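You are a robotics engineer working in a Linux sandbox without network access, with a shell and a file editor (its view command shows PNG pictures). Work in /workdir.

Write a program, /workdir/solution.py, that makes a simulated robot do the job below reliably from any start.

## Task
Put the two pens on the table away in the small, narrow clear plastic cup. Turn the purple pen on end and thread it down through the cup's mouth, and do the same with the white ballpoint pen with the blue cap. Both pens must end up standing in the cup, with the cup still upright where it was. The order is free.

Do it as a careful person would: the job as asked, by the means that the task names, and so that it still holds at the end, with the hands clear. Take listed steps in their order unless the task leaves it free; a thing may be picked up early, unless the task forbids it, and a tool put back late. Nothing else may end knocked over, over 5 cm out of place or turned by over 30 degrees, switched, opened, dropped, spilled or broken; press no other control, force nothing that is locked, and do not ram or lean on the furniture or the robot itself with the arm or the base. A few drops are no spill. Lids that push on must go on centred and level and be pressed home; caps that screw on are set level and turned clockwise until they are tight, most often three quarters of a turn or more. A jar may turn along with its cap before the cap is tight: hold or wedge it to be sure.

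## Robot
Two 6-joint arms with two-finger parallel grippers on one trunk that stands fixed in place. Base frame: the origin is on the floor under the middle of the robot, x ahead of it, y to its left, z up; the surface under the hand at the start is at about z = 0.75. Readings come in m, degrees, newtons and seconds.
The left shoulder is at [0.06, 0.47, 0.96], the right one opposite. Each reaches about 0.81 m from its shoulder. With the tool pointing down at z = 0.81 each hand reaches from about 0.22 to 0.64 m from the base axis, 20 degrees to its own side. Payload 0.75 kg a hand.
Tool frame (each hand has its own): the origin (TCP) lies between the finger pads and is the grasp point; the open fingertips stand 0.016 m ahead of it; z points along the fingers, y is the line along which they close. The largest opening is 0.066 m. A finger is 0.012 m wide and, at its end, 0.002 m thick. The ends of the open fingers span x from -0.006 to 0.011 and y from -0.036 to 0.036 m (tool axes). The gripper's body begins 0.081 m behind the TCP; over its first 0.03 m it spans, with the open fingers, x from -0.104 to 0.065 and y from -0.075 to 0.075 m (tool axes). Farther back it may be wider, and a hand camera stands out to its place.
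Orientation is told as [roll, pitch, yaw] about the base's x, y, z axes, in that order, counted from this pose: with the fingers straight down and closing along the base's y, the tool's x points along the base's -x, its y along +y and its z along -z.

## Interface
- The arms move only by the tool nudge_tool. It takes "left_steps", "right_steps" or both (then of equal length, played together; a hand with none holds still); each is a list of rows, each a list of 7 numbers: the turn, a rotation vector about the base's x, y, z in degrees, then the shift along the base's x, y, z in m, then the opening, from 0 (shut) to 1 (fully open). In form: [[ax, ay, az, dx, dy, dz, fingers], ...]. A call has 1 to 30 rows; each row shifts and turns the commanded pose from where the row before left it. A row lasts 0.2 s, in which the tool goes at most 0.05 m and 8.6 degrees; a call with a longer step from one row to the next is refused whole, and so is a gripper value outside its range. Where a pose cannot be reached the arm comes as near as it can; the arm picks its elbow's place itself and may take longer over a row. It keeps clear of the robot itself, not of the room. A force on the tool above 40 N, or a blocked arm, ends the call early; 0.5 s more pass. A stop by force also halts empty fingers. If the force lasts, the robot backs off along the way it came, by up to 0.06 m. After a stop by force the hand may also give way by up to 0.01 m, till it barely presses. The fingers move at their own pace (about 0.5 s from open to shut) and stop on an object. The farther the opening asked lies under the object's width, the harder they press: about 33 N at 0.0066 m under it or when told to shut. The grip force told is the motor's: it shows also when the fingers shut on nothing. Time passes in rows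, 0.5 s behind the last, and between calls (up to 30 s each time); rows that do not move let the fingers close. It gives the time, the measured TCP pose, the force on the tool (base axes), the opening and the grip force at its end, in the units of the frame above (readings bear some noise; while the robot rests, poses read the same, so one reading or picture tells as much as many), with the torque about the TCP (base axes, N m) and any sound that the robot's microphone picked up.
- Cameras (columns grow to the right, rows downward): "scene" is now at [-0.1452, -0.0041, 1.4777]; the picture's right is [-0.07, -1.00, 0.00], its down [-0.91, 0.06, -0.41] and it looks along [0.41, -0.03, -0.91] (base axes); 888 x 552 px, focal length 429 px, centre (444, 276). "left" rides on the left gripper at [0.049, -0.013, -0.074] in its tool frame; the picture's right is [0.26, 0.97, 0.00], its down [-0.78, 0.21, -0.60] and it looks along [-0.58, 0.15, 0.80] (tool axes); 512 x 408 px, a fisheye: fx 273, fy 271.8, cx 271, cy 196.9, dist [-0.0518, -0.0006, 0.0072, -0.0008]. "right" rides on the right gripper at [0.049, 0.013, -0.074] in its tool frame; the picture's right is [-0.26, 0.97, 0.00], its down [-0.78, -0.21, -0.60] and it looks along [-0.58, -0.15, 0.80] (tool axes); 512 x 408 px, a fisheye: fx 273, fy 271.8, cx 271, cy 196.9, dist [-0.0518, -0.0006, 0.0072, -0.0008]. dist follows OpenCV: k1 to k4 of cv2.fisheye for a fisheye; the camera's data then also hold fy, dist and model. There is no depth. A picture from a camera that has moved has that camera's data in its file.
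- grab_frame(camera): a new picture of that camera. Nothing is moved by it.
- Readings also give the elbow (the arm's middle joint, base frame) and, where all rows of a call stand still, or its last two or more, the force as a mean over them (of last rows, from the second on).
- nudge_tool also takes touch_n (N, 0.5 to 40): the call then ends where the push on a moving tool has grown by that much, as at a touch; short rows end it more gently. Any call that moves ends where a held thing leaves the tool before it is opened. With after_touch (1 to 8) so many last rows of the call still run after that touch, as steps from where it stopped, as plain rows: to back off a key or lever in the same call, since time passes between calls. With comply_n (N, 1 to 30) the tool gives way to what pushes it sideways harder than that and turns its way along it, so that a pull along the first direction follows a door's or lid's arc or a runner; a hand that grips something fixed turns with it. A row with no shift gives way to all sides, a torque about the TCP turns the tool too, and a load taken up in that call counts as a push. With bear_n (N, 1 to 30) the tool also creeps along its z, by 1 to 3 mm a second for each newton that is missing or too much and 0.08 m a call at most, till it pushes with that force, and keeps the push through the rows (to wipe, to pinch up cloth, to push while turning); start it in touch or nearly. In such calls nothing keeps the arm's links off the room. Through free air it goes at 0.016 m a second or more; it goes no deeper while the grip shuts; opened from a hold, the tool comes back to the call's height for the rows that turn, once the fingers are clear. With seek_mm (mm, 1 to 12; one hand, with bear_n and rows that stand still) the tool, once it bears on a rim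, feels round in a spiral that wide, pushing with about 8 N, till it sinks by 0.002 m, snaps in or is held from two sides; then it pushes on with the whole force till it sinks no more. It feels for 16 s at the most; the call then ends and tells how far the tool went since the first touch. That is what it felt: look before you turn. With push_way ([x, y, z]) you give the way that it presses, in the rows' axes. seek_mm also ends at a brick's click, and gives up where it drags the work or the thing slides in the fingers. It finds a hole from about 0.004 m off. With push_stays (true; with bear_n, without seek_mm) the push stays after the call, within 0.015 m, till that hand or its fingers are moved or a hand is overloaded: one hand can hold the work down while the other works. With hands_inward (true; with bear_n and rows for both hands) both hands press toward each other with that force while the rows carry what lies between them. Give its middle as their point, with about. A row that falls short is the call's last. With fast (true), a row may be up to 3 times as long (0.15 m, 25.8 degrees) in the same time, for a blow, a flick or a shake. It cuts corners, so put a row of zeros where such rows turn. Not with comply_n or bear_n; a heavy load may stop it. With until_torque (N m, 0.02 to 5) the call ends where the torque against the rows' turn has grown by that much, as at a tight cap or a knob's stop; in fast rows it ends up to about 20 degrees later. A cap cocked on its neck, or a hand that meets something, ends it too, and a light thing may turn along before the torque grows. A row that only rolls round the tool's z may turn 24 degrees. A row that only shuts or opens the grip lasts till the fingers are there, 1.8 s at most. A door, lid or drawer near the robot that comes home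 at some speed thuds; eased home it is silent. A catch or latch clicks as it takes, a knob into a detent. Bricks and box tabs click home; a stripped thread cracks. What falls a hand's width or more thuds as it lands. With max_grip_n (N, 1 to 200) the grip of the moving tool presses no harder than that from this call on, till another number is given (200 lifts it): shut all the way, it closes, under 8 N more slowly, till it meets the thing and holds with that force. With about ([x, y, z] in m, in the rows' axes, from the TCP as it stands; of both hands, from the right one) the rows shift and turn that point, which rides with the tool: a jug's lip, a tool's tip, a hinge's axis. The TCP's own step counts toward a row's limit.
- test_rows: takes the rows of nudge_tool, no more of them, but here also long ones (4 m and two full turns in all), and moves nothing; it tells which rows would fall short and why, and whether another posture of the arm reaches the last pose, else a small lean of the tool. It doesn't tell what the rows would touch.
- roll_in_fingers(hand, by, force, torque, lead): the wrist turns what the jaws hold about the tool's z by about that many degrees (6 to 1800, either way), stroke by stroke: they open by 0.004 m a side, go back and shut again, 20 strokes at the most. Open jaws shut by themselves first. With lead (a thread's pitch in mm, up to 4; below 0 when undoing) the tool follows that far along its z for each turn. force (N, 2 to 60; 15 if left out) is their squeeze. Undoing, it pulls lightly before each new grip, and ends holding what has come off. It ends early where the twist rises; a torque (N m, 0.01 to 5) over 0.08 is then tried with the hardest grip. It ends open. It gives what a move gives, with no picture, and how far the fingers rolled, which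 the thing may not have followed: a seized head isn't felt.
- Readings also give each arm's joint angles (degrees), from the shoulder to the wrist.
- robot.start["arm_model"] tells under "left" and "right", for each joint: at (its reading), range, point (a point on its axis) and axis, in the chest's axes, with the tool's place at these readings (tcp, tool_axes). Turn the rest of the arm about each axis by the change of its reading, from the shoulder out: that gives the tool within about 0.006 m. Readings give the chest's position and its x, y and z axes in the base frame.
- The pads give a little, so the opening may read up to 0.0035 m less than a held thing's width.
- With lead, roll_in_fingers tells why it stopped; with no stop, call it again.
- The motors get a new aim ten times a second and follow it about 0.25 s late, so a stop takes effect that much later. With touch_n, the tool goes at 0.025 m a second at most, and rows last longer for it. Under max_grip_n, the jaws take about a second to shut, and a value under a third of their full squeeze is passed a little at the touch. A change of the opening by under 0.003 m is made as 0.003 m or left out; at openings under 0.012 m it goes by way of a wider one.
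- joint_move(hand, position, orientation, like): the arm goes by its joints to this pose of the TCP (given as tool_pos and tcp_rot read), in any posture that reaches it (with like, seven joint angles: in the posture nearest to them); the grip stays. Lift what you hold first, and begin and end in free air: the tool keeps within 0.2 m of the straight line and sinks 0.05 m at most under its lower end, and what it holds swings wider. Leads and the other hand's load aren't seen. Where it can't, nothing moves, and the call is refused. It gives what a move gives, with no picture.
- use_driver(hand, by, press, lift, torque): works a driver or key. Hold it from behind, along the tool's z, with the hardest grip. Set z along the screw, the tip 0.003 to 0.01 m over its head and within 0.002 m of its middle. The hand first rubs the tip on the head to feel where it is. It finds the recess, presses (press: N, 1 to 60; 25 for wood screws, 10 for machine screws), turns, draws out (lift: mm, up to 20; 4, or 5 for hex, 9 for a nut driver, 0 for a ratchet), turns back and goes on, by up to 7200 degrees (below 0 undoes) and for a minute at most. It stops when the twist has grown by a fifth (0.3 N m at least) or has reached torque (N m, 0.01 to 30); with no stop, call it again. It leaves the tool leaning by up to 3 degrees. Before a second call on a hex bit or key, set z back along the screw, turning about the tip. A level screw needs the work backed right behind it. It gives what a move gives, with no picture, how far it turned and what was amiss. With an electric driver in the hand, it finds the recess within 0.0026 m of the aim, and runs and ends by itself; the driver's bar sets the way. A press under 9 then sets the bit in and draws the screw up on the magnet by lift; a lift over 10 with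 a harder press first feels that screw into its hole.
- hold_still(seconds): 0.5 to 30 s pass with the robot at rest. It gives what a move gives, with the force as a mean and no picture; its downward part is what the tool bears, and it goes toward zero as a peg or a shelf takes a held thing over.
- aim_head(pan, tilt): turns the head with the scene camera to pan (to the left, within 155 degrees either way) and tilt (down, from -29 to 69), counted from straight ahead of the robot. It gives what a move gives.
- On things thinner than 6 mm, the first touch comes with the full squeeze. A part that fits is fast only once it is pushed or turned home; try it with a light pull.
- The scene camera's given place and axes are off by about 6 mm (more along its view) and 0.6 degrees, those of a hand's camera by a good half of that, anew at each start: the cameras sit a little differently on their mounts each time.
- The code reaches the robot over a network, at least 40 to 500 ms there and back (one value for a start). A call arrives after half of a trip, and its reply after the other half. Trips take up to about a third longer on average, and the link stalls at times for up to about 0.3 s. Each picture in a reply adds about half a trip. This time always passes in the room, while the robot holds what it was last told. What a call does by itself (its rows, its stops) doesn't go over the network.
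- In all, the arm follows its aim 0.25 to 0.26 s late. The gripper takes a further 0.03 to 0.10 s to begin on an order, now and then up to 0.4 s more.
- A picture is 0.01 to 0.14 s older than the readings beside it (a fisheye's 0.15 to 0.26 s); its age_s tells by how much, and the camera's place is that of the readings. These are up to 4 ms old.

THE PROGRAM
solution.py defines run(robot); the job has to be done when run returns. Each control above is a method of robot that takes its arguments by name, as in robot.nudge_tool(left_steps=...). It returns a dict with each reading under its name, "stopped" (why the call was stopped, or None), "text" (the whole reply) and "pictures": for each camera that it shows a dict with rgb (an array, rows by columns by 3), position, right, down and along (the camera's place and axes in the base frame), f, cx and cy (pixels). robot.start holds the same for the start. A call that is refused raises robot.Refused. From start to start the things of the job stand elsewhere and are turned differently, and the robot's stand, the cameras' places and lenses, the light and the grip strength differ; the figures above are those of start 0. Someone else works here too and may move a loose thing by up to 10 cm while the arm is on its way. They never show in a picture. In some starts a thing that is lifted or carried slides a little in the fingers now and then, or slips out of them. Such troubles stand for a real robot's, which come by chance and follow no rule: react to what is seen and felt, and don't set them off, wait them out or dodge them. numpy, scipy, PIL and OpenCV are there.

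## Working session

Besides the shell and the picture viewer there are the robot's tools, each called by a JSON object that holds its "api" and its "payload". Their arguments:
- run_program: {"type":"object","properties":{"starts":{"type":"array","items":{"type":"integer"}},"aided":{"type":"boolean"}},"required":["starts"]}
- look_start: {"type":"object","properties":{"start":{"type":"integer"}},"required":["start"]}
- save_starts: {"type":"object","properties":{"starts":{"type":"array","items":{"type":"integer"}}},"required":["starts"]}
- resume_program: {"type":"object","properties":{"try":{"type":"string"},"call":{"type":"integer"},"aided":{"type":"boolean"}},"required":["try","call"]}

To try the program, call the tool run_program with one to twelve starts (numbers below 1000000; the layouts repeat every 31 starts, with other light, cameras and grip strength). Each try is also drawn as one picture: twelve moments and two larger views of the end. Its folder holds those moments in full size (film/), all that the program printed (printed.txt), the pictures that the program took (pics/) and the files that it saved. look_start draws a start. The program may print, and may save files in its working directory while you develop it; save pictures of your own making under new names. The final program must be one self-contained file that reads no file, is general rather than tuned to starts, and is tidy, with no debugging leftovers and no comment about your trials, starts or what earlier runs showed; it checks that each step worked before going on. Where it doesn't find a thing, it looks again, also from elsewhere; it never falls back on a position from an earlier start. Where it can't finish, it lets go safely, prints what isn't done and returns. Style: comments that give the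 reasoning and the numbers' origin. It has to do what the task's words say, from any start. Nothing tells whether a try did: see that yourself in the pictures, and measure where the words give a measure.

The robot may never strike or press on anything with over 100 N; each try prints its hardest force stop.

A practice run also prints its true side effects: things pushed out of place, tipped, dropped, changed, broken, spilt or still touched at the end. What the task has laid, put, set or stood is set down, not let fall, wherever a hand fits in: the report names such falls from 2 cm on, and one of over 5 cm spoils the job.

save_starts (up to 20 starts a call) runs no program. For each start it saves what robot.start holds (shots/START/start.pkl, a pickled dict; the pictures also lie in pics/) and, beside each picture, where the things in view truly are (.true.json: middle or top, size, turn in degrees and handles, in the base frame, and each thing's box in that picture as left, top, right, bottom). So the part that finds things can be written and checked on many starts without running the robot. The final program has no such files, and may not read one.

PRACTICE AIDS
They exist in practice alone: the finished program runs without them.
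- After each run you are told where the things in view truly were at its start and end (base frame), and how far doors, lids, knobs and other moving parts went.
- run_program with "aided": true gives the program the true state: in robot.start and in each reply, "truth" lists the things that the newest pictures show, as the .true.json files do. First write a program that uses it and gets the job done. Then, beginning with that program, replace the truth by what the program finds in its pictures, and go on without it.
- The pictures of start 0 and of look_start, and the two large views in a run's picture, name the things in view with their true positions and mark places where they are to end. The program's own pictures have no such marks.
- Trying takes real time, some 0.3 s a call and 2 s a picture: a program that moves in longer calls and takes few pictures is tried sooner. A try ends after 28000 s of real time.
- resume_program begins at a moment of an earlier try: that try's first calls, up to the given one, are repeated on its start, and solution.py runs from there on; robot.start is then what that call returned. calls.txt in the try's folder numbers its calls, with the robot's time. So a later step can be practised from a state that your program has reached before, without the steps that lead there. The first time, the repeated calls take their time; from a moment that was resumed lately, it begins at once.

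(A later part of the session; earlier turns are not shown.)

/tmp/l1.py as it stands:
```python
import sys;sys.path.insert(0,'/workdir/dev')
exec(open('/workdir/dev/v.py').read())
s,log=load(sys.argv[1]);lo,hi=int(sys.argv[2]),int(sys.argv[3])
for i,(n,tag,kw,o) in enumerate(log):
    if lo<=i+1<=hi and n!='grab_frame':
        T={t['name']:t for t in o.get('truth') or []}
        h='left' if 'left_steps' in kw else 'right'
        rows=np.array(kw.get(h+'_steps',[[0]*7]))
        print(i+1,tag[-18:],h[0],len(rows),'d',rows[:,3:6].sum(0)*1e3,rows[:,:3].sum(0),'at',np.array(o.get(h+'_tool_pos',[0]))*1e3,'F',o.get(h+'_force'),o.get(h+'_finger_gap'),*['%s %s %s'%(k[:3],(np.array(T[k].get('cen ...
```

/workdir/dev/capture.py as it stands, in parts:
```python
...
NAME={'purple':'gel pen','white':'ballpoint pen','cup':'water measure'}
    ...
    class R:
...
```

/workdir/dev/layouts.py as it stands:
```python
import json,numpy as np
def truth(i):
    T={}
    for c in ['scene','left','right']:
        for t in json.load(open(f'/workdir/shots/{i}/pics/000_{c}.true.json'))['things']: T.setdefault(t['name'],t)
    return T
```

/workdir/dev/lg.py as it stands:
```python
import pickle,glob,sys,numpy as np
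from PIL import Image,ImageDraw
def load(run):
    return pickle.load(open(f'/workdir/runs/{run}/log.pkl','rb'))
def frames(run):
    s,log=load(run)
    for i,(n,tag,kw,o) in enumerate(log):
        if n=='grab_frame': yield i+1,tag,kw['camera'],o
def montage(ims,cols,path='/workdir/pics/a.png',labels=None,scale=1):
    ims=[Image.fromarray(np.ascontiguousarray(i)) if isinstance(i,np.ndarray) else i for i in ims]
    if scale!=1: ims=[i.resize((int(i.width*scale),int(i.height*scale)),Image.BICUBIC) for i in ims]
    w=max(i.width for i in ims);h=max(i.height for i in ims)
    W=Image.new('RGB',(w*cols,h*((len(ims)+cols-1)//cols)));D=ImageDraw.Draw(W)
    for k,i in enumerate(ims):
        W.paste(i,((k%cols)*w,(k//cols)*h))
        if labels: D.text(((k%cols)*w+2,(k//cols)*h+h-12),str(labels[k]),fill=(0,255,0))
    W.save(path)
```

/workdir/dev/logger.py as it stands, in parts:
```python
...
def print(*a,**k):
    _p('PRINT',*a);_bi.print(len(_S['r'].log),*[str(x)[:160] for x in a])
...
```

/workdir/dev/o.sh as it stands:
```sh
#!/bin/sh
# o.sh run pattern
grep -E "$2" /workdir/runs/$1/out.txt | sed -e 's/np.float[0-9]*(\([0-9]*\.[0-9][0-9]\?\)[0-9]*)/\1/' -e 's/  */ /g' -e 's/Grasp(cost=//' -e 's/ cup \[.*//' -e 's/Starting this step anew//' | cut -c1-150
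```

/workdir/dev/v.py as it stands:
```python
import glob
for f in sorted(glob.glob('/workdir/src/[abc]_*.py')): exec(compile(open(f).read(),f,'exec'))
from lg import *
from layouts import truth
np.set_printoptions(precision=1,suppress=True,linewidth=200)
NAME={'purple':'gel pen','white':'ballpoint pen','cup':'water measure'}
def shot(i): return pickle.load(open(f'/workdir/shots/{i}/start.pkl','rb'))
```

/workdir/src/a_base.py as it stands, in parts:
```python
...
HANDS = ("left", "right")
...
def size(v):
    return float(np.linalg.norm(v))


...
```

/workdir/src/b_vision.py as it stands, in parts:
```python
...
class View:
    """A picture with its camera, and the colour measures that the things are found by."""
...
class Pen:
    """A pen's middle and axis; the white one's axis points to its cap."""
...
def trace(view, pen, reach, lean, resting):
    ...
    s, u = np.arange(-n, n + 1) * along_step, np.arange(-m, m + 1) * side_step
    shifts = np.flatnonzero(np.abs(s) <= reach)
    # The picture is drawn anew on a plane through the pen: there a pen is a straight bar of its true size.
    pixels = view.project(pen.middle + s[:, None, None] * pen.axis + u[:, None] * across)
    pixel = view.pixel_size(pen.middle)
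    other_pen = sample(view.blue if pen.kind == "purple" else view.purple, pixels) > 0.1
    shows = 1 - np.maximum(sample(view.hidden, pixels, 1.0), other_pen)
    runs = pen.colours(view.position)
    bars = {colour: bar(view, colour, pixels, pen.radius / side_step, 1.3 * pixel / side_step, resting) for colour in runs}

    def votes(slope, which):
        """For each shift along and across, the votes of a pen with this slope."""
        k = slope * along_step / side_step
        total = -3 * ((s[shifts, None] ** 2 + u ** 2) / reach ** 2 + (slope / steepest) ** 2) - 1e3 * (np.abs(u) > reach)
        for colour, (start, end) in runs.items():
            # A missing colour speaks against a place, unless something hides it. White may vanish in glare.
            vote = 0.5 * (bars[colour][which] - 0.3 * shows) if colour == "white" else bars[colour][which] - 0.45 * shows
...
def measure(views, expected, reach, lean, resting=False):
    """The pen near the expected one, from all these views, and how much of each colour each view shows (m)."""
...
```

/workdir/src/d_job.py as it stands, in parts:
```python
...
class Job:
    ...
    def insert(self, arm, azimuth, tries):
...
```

```bash
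cd /workdir && dev/o.sh 011_start78 "pick|hover|PRINT" | sed -n 4,12p; python3 /tmp/l1.py 011_start78 22 38 | sed -e 's/ d \[.*\] at/ at/; s/bal.*//' | cut -c1-150; echo; dev/o.sh 011_start65 "second|see_held|find_standing|anchor" | tail -14
```

```text
[22] PRINT : right arm: the pen has slipped out
[27] pick purple [352.3 -77.8] 1.03, hand='right', end=1, slant=5)
[30] hover purple d [10.5 11.2 0. ] turn -1.1 [[114]]
[33] hover purple d [-0.8 -1.5 0. ] turn 0.1 [[33]]
[33] PRINT : the purple pen no longer lies where it was
[38] pick purple [352.3 -77.8] 1.04, hand='right', end=1, slant=5)
[41] hover purple d [10.1 10.9 0. ] turn -1.1 [[114]]
[44] hover purple d [-0.7 -1.3 0. ] turn 0.2 [[36]]
[56] PRINT : right arm: the pen has slipped out
22 _pk2/pick/glide r 8 at [ 307.  -104.9  848.6] F [-0.7, -1.2, 0.8] 0.0 gel [357 -78 757] 0 
23 y/back_off/fingers r 3 at [ 306.8 -104.8  848.6] F [-1.7, -1.1, -0.8] 0.027 gel [357 -78 757] 0 
24 way/back_off/glide r 9 at [ 302.5 -108.9  900.6] F [1.0, -0.6, -9.3] 0.027 gel [357 -78 757] 0 
25 /park/travel/sweep r 30 at [ 340.  -458.4 1009.2] F [13.5, 1.6, 1.3] 0.027 gel [357 -78 757] 0 
26 /park/travel/sweep r 3 at [ 334.4 -467.1 1011.3] F [12.9, 1.0, 1.2] 0.027 gel [357 -78 757] 0 
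28 /pick/travel/sweep r 21 at [396.4 -43.3 879.7] F [-7.0, -8.7, 1.7] 0.0361 gel [357 -78 757] 0 
31 _pk2/pick/go/glide r 6 at [405.  -34.5 802.2] F [-3.6, -2.9, 5.2] 0.0361 gel [357 -78 757] 0 
32 _pk2/pick/go/glide r 4 at [408.7 -33.6 804.2] F [5.9, 8.9, -3.8] 0.0361 gel [357 -78 757] 0 
34 y/back_off/fingers r 3 at [409.  -33.8 805. ] F [6.8, 9.6, -3.9] 0.0361 gel [357 -78 757] 0 
35 way/back_off/glide r 9 at [412.9 -30.1 867.3] F [-5.6, -5.1, -7.2] 0.0361 gel [357 -78 757] 0 
36 way/back_off/glide r 3 at [413.9 -28.9 880. ] F [-8.7, -8.4, -7.5] 0.0361 gel [357 -78 757] 0 
37 /park/travel/sweep r 20 at [ 333.5 -464.5 1010.5] F [13.7, 1.4, 3.8] 0.0361 gel [357 -78 757] 0 

[85] see_held purple tip [ 0.2 1. 60.9] lean [ 0.7 -2.5] dtip [1.4 0.7 1.2] [[141], [138]] ERR [ 0.2 -0.2 1.3]
[91] see_held purple tip [ 1.1 -2.2 27.5] lean [ 1.1 -3. ] dtip [0.3 0.8 1.5] [[135], [126]] ERR [-0.5 0.1 2.9]
[99] find_standing purple tip [ 3. -5.3 3.5] lean [-0.6 0.4] dtip [ 3. -5.3 0. ] [[129], [135]] ERR [ 0.2 0.2 -0. ]
[122] anchor 0.62 [-0.9 -3.4 -3.4] [ 0.6 1.5 -0.5]
[124] find_standing purple tip [ 1.8 -5.3 3.5] lean [0.1 0.3] dtip [ 1.8 -5.3 0. ] [[126], [132]] ERR [-0. 0.1 -0. ]
[124] second [-3. 8.9] [-3. 6.2 9.5] [0. 2.3] az -73
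[127] see_held white tip [-27.1 36.8 186.2] lean [-0.1 1.2] dtip [-14.3 -0.4 4.5] [[48, 33], [42, 78]] ERR [-3.2 0.3 3.7]
[131] see_held white tip [ -6.6 18.4 126.3] lean [1.5 2.5] dtip [ 0.3 -1.7 -0.2] [[48, 66], [45, 84]] ERR [-0.7 0.5 2.7]
[134] see_held white tip [-3.7 8.9 94.4] lean [0.2 2.3] dtip [-0.7 -0.3 0.5] [[42, 45], [45, 84]] ERR [-0.5 0.8 2.8]
[140] see_held white tip [ 6.4 6.8 59.4] lean [-4.4 2. ] dtip [10.3 -0.7 -0.8] [[0, 33], [39, 78]] ERR [3.8 0.3 1.7]
[146] see_held white tip [-2.9 6.2 24.6] lean [-0.2 2.1] dtip [-1.5 -0.1 -1.2] [[0, 0], [0, 96]] ERR [ 2.9 -0.1 1. ]
[154] find_standing purple tip [ 2.3 -3.3 3.5] lean [ 0.4 -0.4] dtip [ 2.3 -3.3 0. ] [[135], [117]] ERR [-0.2 1.2 -0. ]
[154] find_standing white tip [-0. 0. 3.5] lean [ 0. -0.] dtip [-0. 0. -0.] [[0, 0], [0, 0]] ERR [ -7. -14. 1.]
[154] find_standing white tip [5.7 8.6 3.5] lean [-0.4 5.5] dtip [5.7 8.6 0. ] [[0, 0], [0, 96]] ERR [-1.8 1.6 0.7]
```

```bash
cd /workdir && python3 /tmp/l1.py 011_start65 130 153 | sed -e 's/  */ /g; s/0.009[0-9] //' | cut -c1-200
```

```text
132 _up/steer/go/glide l 7 d [ 0.3 -9.3 -33. ] [ 0.2 -1.5 -0.2] at [503.6 -11.6 967.7] F [-7.6, 7.2, 3.6] gel [505 -47 826] 90 bal [500 -31 914] 92 wat [503 -42 788] 0
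135 ead/steer/go/glide l 5 d [ 1.1 3.9 -14.7] [0.4 0.6 0.3] at [503.2 -11.9 957.5] F [2.1, -2.2, 4.9] gel [505 -47 826] 90 bal [500 -31 904] 92 wat [503 -42 788] 0
136 ead/steer/go/glide l 5 d [ 2.8 -1.3 -2.6] [-0.4 -0.6 0. ] at [504.1 -10.9 951.3] F [-10.8, 7.9, 5.1] gel [505 -47 826] 90 bal [501 -30 898] 91 wat [503 -42 788] 0
137 ead/steer/go/glide l 4 d [-2.5 -3.6 -9.6] [-0. 0. -0.2] at [504.6 -12.1 941.2] F [-10.7, 8.5, 4.7] gel [505 -47 826] 90 bal [501 -31 888] 92 wat [503 -42 788] 0
138 ead/steer/go/glide l 4 d [-0.7 -0.6 -7.8] [ 0. -0. -0.3] at [503.4 -13.4 933.6] F [-11.1, 8.2, 5.5] gel [505 -47 826] 90 bal [500 -33 880] 92 wat [503 -42 788] 0
141 ead/steer/go/glide l 4 d [ 2.1 3.9 -8.5] [-0.3 4.6 0.3] at [502.9 -11.2 924.5] F [-11.6, 7.2, 5.0] gel [504 -46 826] 90 bal [496 -31 871] 91 wat [502 -41 788] 0
142 ead/steer/go/glide l 4 d [-1.8 -2.3 -7.1] [-0. -0.2 0.1] at [502.9 -11.9 919.2] F [-4.4, 5.2, 3.4] gel [505 -46 826] 90 bal [496 -32 866] 91 wat [502 -41 788] 0
143 ead/steer/go/glide l 5 d [ -0.1 0.2 -10.6] [-0. 0. 0.1] at [503.2 -11.6 907.6] F [-7.9, 5.1, 6.2] gel [504 -46 826] 90 bal [496 -31 854] 91 wat [502 -41 788] 0
144 ead/steer/go/glide l 4 d [ 0.3 -0.8 -6.9] [-0. -0.1 -0.1] at [503.6 -11.7 899.6] F [-11.7, 9.6, 5.9] gel [504 -45 826] 90 bal [496 -31 846] 91 wat [502 -41 788] 0
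147 ead/steer/go/glide l 5 d [ -3.7 1.9 -12.6] [ 0.4 0.6 -0.2] at [501.5 -11. 891.2] F [0.3, 1.6, 6.0] gel [502 -44 826] 90 bal [494 -31 838] 91 wat [500 -39 788] 0
148 ead/steer/go/glide l 5 d [ 2.4 -2.2 -3.2] [-0.4 -0.6 -0.1] at [501.3 -12.3 884.1] F [-11.8, 9.1, 7.3] gel [502 -44 826] 90 bal [493 -32 831] 91 wat [499 -39 788] 0
149 insert/fingers l 4 d [0. 0. 0.] [0. 0. 0.] at [501.5 -12.4 884.3] F [-5.9, 4.9, 4.5] 0.0213 gel [502 -44 826] 90 bal [496 -26 826] 95 wat [499 -39 788] 0
150 insert/glide l 11 d [-8.9 35.9 50.8] [-0.7 -0.7 0.2] at [492.7 20.5 916.1] F [12.6, -10.7, -9.4] 0.0213 gel [502 -44 826] 90 bal [506 -25 825] 91 wat [499 -39 788] 0
151 insert/shift l 3 d [-11.5 38.3 60. ] [0. 0. 0.] at [483.5 56.3 979.5] F [12.6, -9.5, -5.6] 0.0213 gel [502 -44 826] 90 bal [506 -25 825] 91 wat [499 -39 788] 0
152 /park/travel/sweep l 28 d [-152.5 409.3 9.8] [79.8 55.2 42.3] at [ 331.9 468.2 1009.5] F [11.2, -1.0, 0.0] 0.0213 gel [502 -44 826] 90 bal [506 -25 825] 91 wat [499 -39 788] 0
```

```bash
cd /workdir && dev/o.sh 011_start77 "see_held|anchor|PRINT" | head -7; python3 /tmp/l1.py 011_start77 33 50 | sed -e 's/  */ /g; s/0.009[0-9] gel \[[^]]*\] [0-9]*//' | cut -c1-200;  dev/o.sh 011_start81 "second|see_held|anchor|PRINT" | tail -22 | head -20
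```

```text
[26] anchor 0.69 [ 3.9 -1.3 6. ] [ 0.5 -1.8 -1.1]
[29] see_held white tip [ 9.2 34.5 194.7] lean [5.1 2.8] dtip [23.5 7.1 15. ] [[48, 90], [42, 78]] ERR [2.7 2. 1.8]
[34] see_held white tip [ -1. 12.3 122.2] lean [0.6 1.3] dtip [ 4.3 1.5 -4.1] [[42, 39], [39, 87]] ERR [2.8 1.9 0.6]
[38] see_held white tip [ 1.6 -1.1 91.8] lean [0.7 1.8] dtip [ 0.3 -0.5 -1.8] [[39, 54], [33, 87]] ERR [ 1.5 2.2 -0.7]
[42] see_held white tip [ 3.2 1.9 89.9] lean [-0. 1.2] dtip [ 0.9 0.8 -0.4] [[39, 45], [36, 87]] ERR [ 2.1 1.5 -0.6]
[45] see_held white tip [-0.4 0.8 93.3] lean [0.2 1.2] dtip [-0.4 -0.3 0.6] [[42, 51], [30, 87]] ERR [ 1.9 1.3 -0.2]
[48] PRINT : the white pen is held up on its way down
35 _up/steer/go/glide l 6 d [ 0.5 -12.4 -28.2] [-0.3 -0.1 -0.3] at [543.6 -38. 958.1] F [-13.2, 13.0, 5.1]  bal [567 -33 914] 91 wat [569 -33 788] 0
36 _up/steer/go/glide l 3 d [ 3.3 2.4 -0.3] [ 0.1 -0.4 0.1] at [545. -38.4 958.5] F [-16.3, 12.3, 4.4]  bal [569 -33 915] 91 wat [569 -33 788] 0
39 _up/steer/go/glide l 5 d [-2.9 3. 18.5] [-0.9 -0.8 0.3] at [544.9 -37.1 954.9] F [15.2, -14.0, -6.8]  bal [569 -32 911] 91 wat [569 -33 788] 0
40 _up/steer/go/glide l 3 d [-1.5 -0. 4.5] [ 0.1 -0.6 -0.2] at [545. -36.7 956.8] F [18.0, -14.1, -7.9]  bal [570 -31 913] 91 wat [569 -33 788] 0
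43 _up/steer/go/glide l 3 d [-3.4 -2.2 2.3] [0.1 0.2 0.2] at [542.2 -38. 959.7] F [14.4, -11.9, -7.5]  bal [567 -32 916] 91 wat [569 -33 788] 0
46 ead/steer/go/glide l 8 d [ 2.7 1. -30. ] [ 0.9 1.3 -0.2] at [541.4 -37.6 958.6] F [-3.2, 1.8, 4.2]  bal [566 -32 915] 91 wat [569 -33 788] 0
47 nsert/thread/shift l 1 d [0. 0. 7.7] [0. 0. 0.] at [540.7 -37.4 955.5] F [-6.6, 6.8, 1.0]  bal [565 -32 912] 91 wat [569 -33 788] 0
48 nsert/thread/glide l 4 d [ 0.7 -0.6 20.2] [-1. -1.1 -0. ] at [541.9 -37.6 957.1] F [-0.3, 1.0, -4.9]  bal [566 -32 913] 90 wat [569 -33 788] 0
49 way/back_off/glide l 7 d [ 0. 0. 99.6] [-0. -0. -0.] at [ 545.1 -40.9 1051.2] F [0.9, 0.9, -8.5]  bal [ 565 -37 1007] 90 wat [569 -33 788] 0
50 /park/travel/sweep l 27 d [-213.8 508.6 -75.9] [62.2 68.8 45. ] at [ 331. 469.4 1011.9] F [14.1, -1.3, 2.1]  bal [279 462 995] 10 wat [569 -33 788] 0
[152] PRINT : left arm: the pen has slipped out
[181] anchor 0.62 [ 7. -6.1 -2.6] [ 0.2 0.2 -2.7]
[183] second [-1.6 8.7] [-4.3 3.5 9.5] [2.3 4.6] az -85
[186] see_held white tip [ 10. 27.3 197.3] lean [ 9.1 16.2] dtip [ 19.5 -11.4 19.1] [[48, 54], [48, 87]] ERR [1. 1.8 2.3]
[191] see_held white tip [ -6.3 24. 117.1] lean [4.7 4. ] dtip [-1.6 2.1 -8.1] [[48, 57], [39, 87]] ERR [0.6 1. 2.2]
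[194] see_held white tip [ 0.6 14.6 90.4] lean [2.7 2.7] dtip [ 1. 3.9 -3.6] [[48, 0], [42, 87]] ERR [0. 1. 0.8]
[197] see_held white tip [ 2.8 11.8 92.9] lean [1.5 3.5] dtip [3. 2.9 0.1] [[48, 0], [39, 84]] ERR [0.6 2.3 1.3]
[201] see_held white tip [-0.7 5.5 90.8] lean [1.4 6.1] dtip [ 1.4 -4.9 -0.4] [[48, 18], [42, 87]] ERR [ 2.1 1.2 -0.2]
[205] see_held white tip [-6. 11.6 94.8] lean [4.5 3.7] dtip [-6.7 0.8 1.5] [[48, 24], [36, 84]] ERR [-0.3 1.3 1. ]
[209] see_held white tip [ 4.6 12.3 90.7] lean [0.1 3.7] dtip [ 6.7 2.7 -2.4] [[48, 18], [39, 72]] ERR [1.7 2. 1. ]
[209] PRINT : the white pen does not come to rest over the mouth
[219] anchor 0.63 [ 7.2 -7.5 -1.8] [-0.7 0.2 -2.5]
[221] second [-1.6 8.7] [-4.3 3.5 9.5] [2.3 4.6] az -95
[224] see_held white tip [-19.7 33.4 188.9] lean [0.5 6.9] dtip [-9.5 -4.1 10.6] [[48, 90], [51, 87]] ERR [-3. 0.1 3.9]
[229] see_held white tip [ -0.6 22.3 126.4] lean [2.3 4.9] dtip [ 4.2 1.5 -1.1] [[48, 60], [48, 87]] ERR [-0.7 0.4 3.6]
[233] see_held white tip [ 1. 14. 88.9] lean [2.2 3. ] dtip [ 2.9 2.8 -3.1] [[48, 24], [48, 87]] ERR [-0.2 1.8 3.2]
[236] see_held white tip [-0.5 6.9 92.8] lean [2.3 5.7] dtip [ 0.8 -1.6 0.3] [[48, 33], [54, 87]] ERR [-0.7 1.1 2.9]
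[240] see_held white tip [-0.1 10.4 93.7] lean [2.2 5.6] dtip [0.7 0.4 0.2] [[48, 33], [48, 87]] ERR [-0.4 1.4 2.8]
[246] see_held white tip [-0.7 9.6 58.8] lean [2.4 4.6] dtip [ 0.7 1.9 -2.6] [[51, 0], [54, 87]] ERR [-0.7 1.4 2. ]
[252] see_held white tip [-3. 5.5 25.7] lean [2.7 5.2] dtip [ 1. -0.5 -0.4] [[24, 0], [51, 87]] ERR [-0.6 1. 2.8]
```

```bash
cd /workdir && cat > /tmp/p1.py <<'E'
import sys;sys.path.insert(0,'/workdir/dev')
exec(open('/workdir/dev/v.py').read())
ims=[];lab=[]
for a in sys.argv[1:]:
    run,c=a.split(':');s,log=load(run);n,tag,kw,o=log[int(c)-1]
    ims.append(Image.fromarray(o['pictures'][kw['camera']]['rgb']).resize((512,408)));lab.append(a)
montage(ims,3,labels=lab)
E
python3 /tmp/p1.py 011_start78:30 011_start78:33 011_start81:196 011_start81:204 011_start65:133 011_start65:139 && echo ok
```

```text
ok
```

View /workdir/pics/a.png

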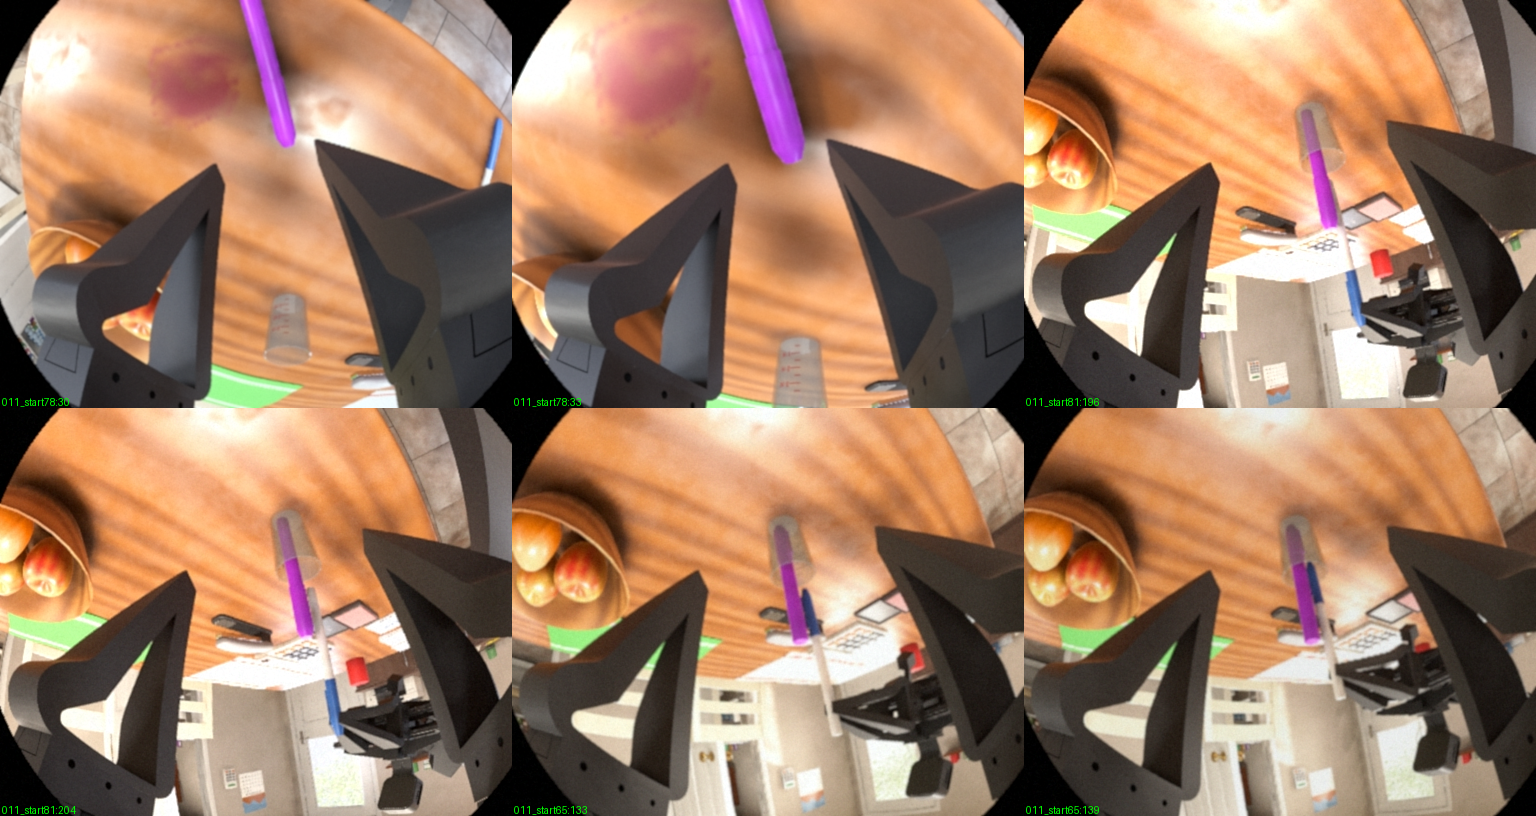

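```bash
cd /workdir && cat > dev/moved.py <<'E'
"""moved.py RUN...: things that jumped while no hand was near."""
import sys;sys.path.insert(0,'/workdir/dev')
exec(open('/workdir/dev/v.py').read())
for run in sys.argv[1:]:
    s,log=load(run);R=dict(s);T={t['name']:t for t in s.get('truth') or []}
    for i,(n,tag,kw,o) in enumerate(log):
        before=[np.array(R[h+'_tool_pos']) for h in HANDS];R.update(o)
        for t in o.get('truth') or []:
            k=t['name']
            if k in NAME.values() and 'centre' in t and k in T and 'centre' in T[k]:
                d=np.array(t['centre'])-T[k]['centre']
                if size(d)>.008 and min(size(p-T[k]['centre']) for p in before)>.085: print(run,i+1,tag[-20:],k,T[k]['centre'],d*1e3)
            T[k]=t
E
python3 dev/moved.py $(cd runs; ls -d 008_* 009_* 011_*); (python3 dev/capture.py $(cd runs; ls -d 011_* | head -6) > /tmp/c1.txt 2>&1 &  python3 dev/capture.py $(cd runs; ls -d 011_* | tail -6) > /tmp/c2.txt 2>&1; wait); grep ended /tmp/c1.txt /tmp/c2.txt
cat > dev/hv.py <<'E'
"""hover measures: how much is seen, and the change against the logged result."""
import sys;sys.path.insert(0,'/workdir/dev')
exec(open('/workdir/dev/v.py').read())
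from multiprocessing import Pool
def one(f):
    out=[]
    for c in pickle.load(open(f,'rb')):
        if c['who']!='pick': continue
        lens,p,a=c['views'][0];pen,(seen,)=measure([View(lens)],Pen(*c['pen']),c['reach'],c['lean'],True)
        out.append((round(sum(seen.values())*1e3),round(sum(c['old'][2][0].values())*1e3),round(size(pen.middle-c['old'][0])*1e3,1),c['run'][9:],c['call'],c['pen'][0][0]))
    return out
if __name__=='__main__':
    L=sum(Pool(2).map(one,sorted(glob.glob('/workdir/cap/*.pkl'))),[]);print(len(L),sorted(L)[:8]);print(sorted(L,key=lambda x:-x[2])[:5])
E
python3 dev/hv.py; python3 dev/ev.py white | tail -1;python3 dev/ev.py purple | tail -1;  sed -i 's|1.3 \* pixel / side_step, resting)|max(1.3 * pixel, 0.0013) / side_step, resting)|' src/b_vision.py; python3 dev/hv.py; python3 dev/ev.py white | tail -13; python3 dev/ev.py purple | tail -1
```

```text
008_start12 111 insert/steer/go water measure [0.452, 0.11, 0.788] [-12. -13.   0.]
008_start12 111 insert/steer/go ballpoint pen [0.443, 0.099, 0.823] [-10. -14.   0.]
008_start12 158 insert/shift water measure [0.44, 0.099, 0.788] [  1.  10. -16.]
145 [(33, 33, 0.0, '78', 33, 'p'), (36, 36, 0.0, '67', 67, 'w'), (36, 36, 0.0, '78', 44, 'p'), (39, 39, 0.0, '75', 7, 'w'), (51, 51, 0.0, '42', 81, 'p'), (51, 51, 0.0, '67', 70, 'w'), (51, 51, 0.0, '81', 30, 'w'), (66, 66, 0.0, '70', 8, 'w')]
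[(90, 99, 0.1, '0', 77, 'w'), (90, 93, 0.1, '0', 80, 'w'), (69, 81, 0.1, '1', 63, 'w'), (123, 123, 0.1, '28', 7, 'w'), (87, 93, 0.1, '35', 10, 'w')]
ALL err 3.06 7.37 jit 2.63 5.90
ALL err 1.82 3.40 jit 1.44 3.02
145 [(39, 36, 1.5, '67', 67, 'w'), (42, 39, 0.2, '75', 7, 'w'), (51, 51, 0.6, '81', 30, 'w'), (54, 51, 1.8, '67', 70, 'w'), (69, 81, 0.1, '1', 63, 'w'), (72, 69, 0.1, '81', 27, 'w'), (75, 72, 0.0, '81', 135, 'w'), (75, 72, 0.2, '75', 10, 'w')]
[(54, 51, 1.8, '67', 70, 'w'), (39, 36, 1.5, '67', 67, 'w'), (51, 51, 0.6, '81', 30, 'w'), (90, 90, 0.4, '68', 65, 'w'), (90, 90, 0.4, '71', 65, 'w')]
011_start65 5 unseen 1 err [2.7 3. ] jit [0.9 0.9] white [47. 82.]
011_start67 5 unseen 0 err [4.1 4.8] jit [0.9 1.3] white [65.2 83.2]
011_start68 5 unseen 1 err [1.7 1.8] jit [0.6 1. ] white [82. 88.]
011_start70 5 unseen 0 err [2.3 2.8] jit [0.6 0.9] white [84.  86.2]
011_start71 5 unseen 1 err [1.5 1.7] jit [1.3 1.7] white [68. 86.]
011_start75 5 unseen 0 err [2.  2.8] jit [1.  1.2] white [72. 87.]
011_start76 8 unseen 2 err [ 4. 11.] jit [14.8 26.9] white [47.4 88.8]
011_start77 10 unseen 0 err [2.4 3.5] jit [1.7 2.6] white [54.8 87. ]
011_start78 5 unseen 0 err [2.4 3.2] jit [1.7 3.3] white [74.2 90.8]
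011_start80 9 unseen 0 err [3.5 4.7] jit [3.6 4.5] white [28.1 85.9]
011_start81 14 unseen 1 err [2.8 3.7] jit [3.4 5.3] white [24.  85.4]
011_start83 5 unseen 0 err [3.3 4.4] jit [1.8 3. ] white [84. 78.]
ALL err 3.05 7.37 jit 2.42 4.73
ALL err 1.82 3.40 jit 1.44 3.02
```

```bash
cd /workdir && python3 dev/ev.py white 011_start76 011_start80 | grep -A9 -E "start76|start80" | grep -v "^011_start[78][781]"; dev/o.sh 011_start76 "see_held white|second"; dev/o.sh 011_start67 "hover white";dev/o.sh 011_start75 "hover white";  python3 /tmp/p1.py 011_start67:67 011_start67:70 011_start75:7 011_start76:92 011_start76:96 011_start76:100 && echo ok
```

```text
011_start76 8 unseen 2 err [ 4. 11.] jit [14.8 26.9] white [47.4 88.8]
    86 [-2.  -2.5  2.2] [117.4  -5.6  37.2] [[48, 39], [39, 90]] [-19.5  28.4 185.8]
    91 [ 0.6 -1.3  0.6] [118.5  -4.   37.4] [[45, 48], [33, 96]] [ -7.   20.8 124.3]
    95 [ 0.3 -0.6  2.8] [116.7  -6.   37.1] [[39, 45], [39, 84]] [-5.   9.3 94.4]
    98 [10.8 -2.3 -0.7] [117.9  19.8  44.7] [[0, 66], [33, 87]] [24.7  6.6 91.7]
    102 [-1.  -0.4  0.9] [119.   -4.9  36. ] [[48, 33], [45, 90]] [-27.2  12.3  98.6]
    106 [-0.4 -1.2  2.9] [116.   -5.1  37. ] [[42, 45], [42, 87]] [-4.7  7.1 95.5]
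    112 [ 4.1 -1.4  0.5] [118.7   1.4  40.3] [[0, 21], [39, 87]] [ 3.6  7.2 55.1]
    118 [-1.7 -0.6  3.8] [115.8  -5.8  38.8] [[0, 0], [0, 87]] [-4.3  4.2 26.5]
--
011_start80 9 unseen 0 err [3.5 4.7] jit [3.6 4.5] white [28.1 85.9]
    89 [-3.4 -3.1 -1.7] [123.2 -22.9  44.2] [[48, 0], [45, 66]] [-38.4  37.1 179.2]
    93 [-3.  -2.  -1.1] [123.  -24.8  42.8] [[48, 36], [48, 78]] [ -9.9  22.6 127.8]
    97 [-2.9 -1.3 -2. ] [123.6 -27.   40.9] [[48, 18], [42, 87]] [-4.7 11.3 90.9]
    101 [-0.8 -1.7 -1.7] [123.1 -22.5  41.2] [[48, 0], [45, 87]] [ 3.  12.3 90.9]
    104 [-2.9 -2.7 -2.1] [123.5 -27.   41.2] [[48, 33], [42, 87]] [-7.5  9.7 91.9]
    107 [-1.  -1.7 -1.2] [122.9 -22.9  42.1] [[48, 0], [48, 87]] [ 1.9 10.2 92.5]
    110 [-2.8 -2.1 -0.9] [123.3 -26.8  41.3] [[48, 24], [42, 87]] [-5.9  9.7 94. ]
    116 [-2.6 -1.5 -1. ] [123.4 -28.4  40.6] [[48, 60], [39, 87]] [-6.2  8.  59.9]
    122 [-4.1 -1.5 -1.9] [123.9 -31.8  40.5] [[51, 54], [42, 87]] [-8.3  3.9 26.1]
[83] second [-3. 8.9] [-3. 6.2 9.5] [0. 2.3] az -78
[86] see_held white tip [-19.4 28.4 185.8] lean [0.3 3.3] dtip [-4.4 -6.2 6.6] [[48, 39], [39, 90]] ERR [-2. -2.5 2.2]
[91] see_held white tip [ -7. 20.8 124.3] lean [1.2 3.9] dtip [ 1.5 0.2 -1.1] [[45, 48], [33, 96]] ERR [ 0.6 -1.3 0.6]
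[95] see_held white tip [-5.1 9.3 94.4] lean [1.8 2.5] dtip [-2.1 -0.4 1.8] [[36, 45], [39, 84]] ERR [ 0.2 -0.6 2.8]
[98] see_held white tip [24.7 6.6 91.7] lean [-13. 3.3] dtip [26.9 -2. -1. ] [[0, 66], [33, 87]] ERR [10.7 -2.3 -0.7]
[102] see_held white tip [-27.2 12.3 98.6] lean [10.5 1. ] dtip [-25.6 3.5 4.7] [[48, 33], [45, 90]] ERR [-1. -0.4 0.9]
[106] see_held white tip [-4.7 7.1 95.5] lean [1. 2.9] dtip [ 0.1 -1.5 2.8] [[42, 45], [42, 87]] ERR [-0.4 -1.2 2.9]
[112] see_held white tip [ 1.1 7.3 54.8] lean [1.2 3.4] dtip [ 4.4 -1.4 -3.4] [[0, 18], [39, 87]] ERR [ 3.6 -1.3 0.1]
[118] see_held white tip [-4.3 4.2 26.5] lean [1.2 4.1] dtip [-0.4 -1.9 -0. ] [[0, 0], [0, 87]] ERR [-1.7 -0.6 3.8]
[67] hover white d [ 5.3 -7.3 0. ] turn -2.7 [[0, 36]]
[70] hover white d [-4.3 -1.8 -0. ] turn -0.4 [[0, 51]]
[7] hover white d [ 3.1 -1. 0. ] turn -0.4 [[0, 39]]
[10] hover white d [5. 0.9 0. ] turn 0.5 [[0, 72]]Traceback (most recent call last):
  File "/tmp/p1.py", line 6, in <module>
    ims.append(Image.fromarray(o['pictures'][kw['camera']]['rgb']).resize((512,408)));lab.append(a)
                                             ~~^^^^^^^^^^
KeyError: 'camera'
```

```bash
cd /workdir && python3 /tmp/p1.py 011_start67:67 011_start67:70 011_start75:7 011_start81:30 011_start76:97 011_start80:100 && echo ok
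```

```text
ok
```

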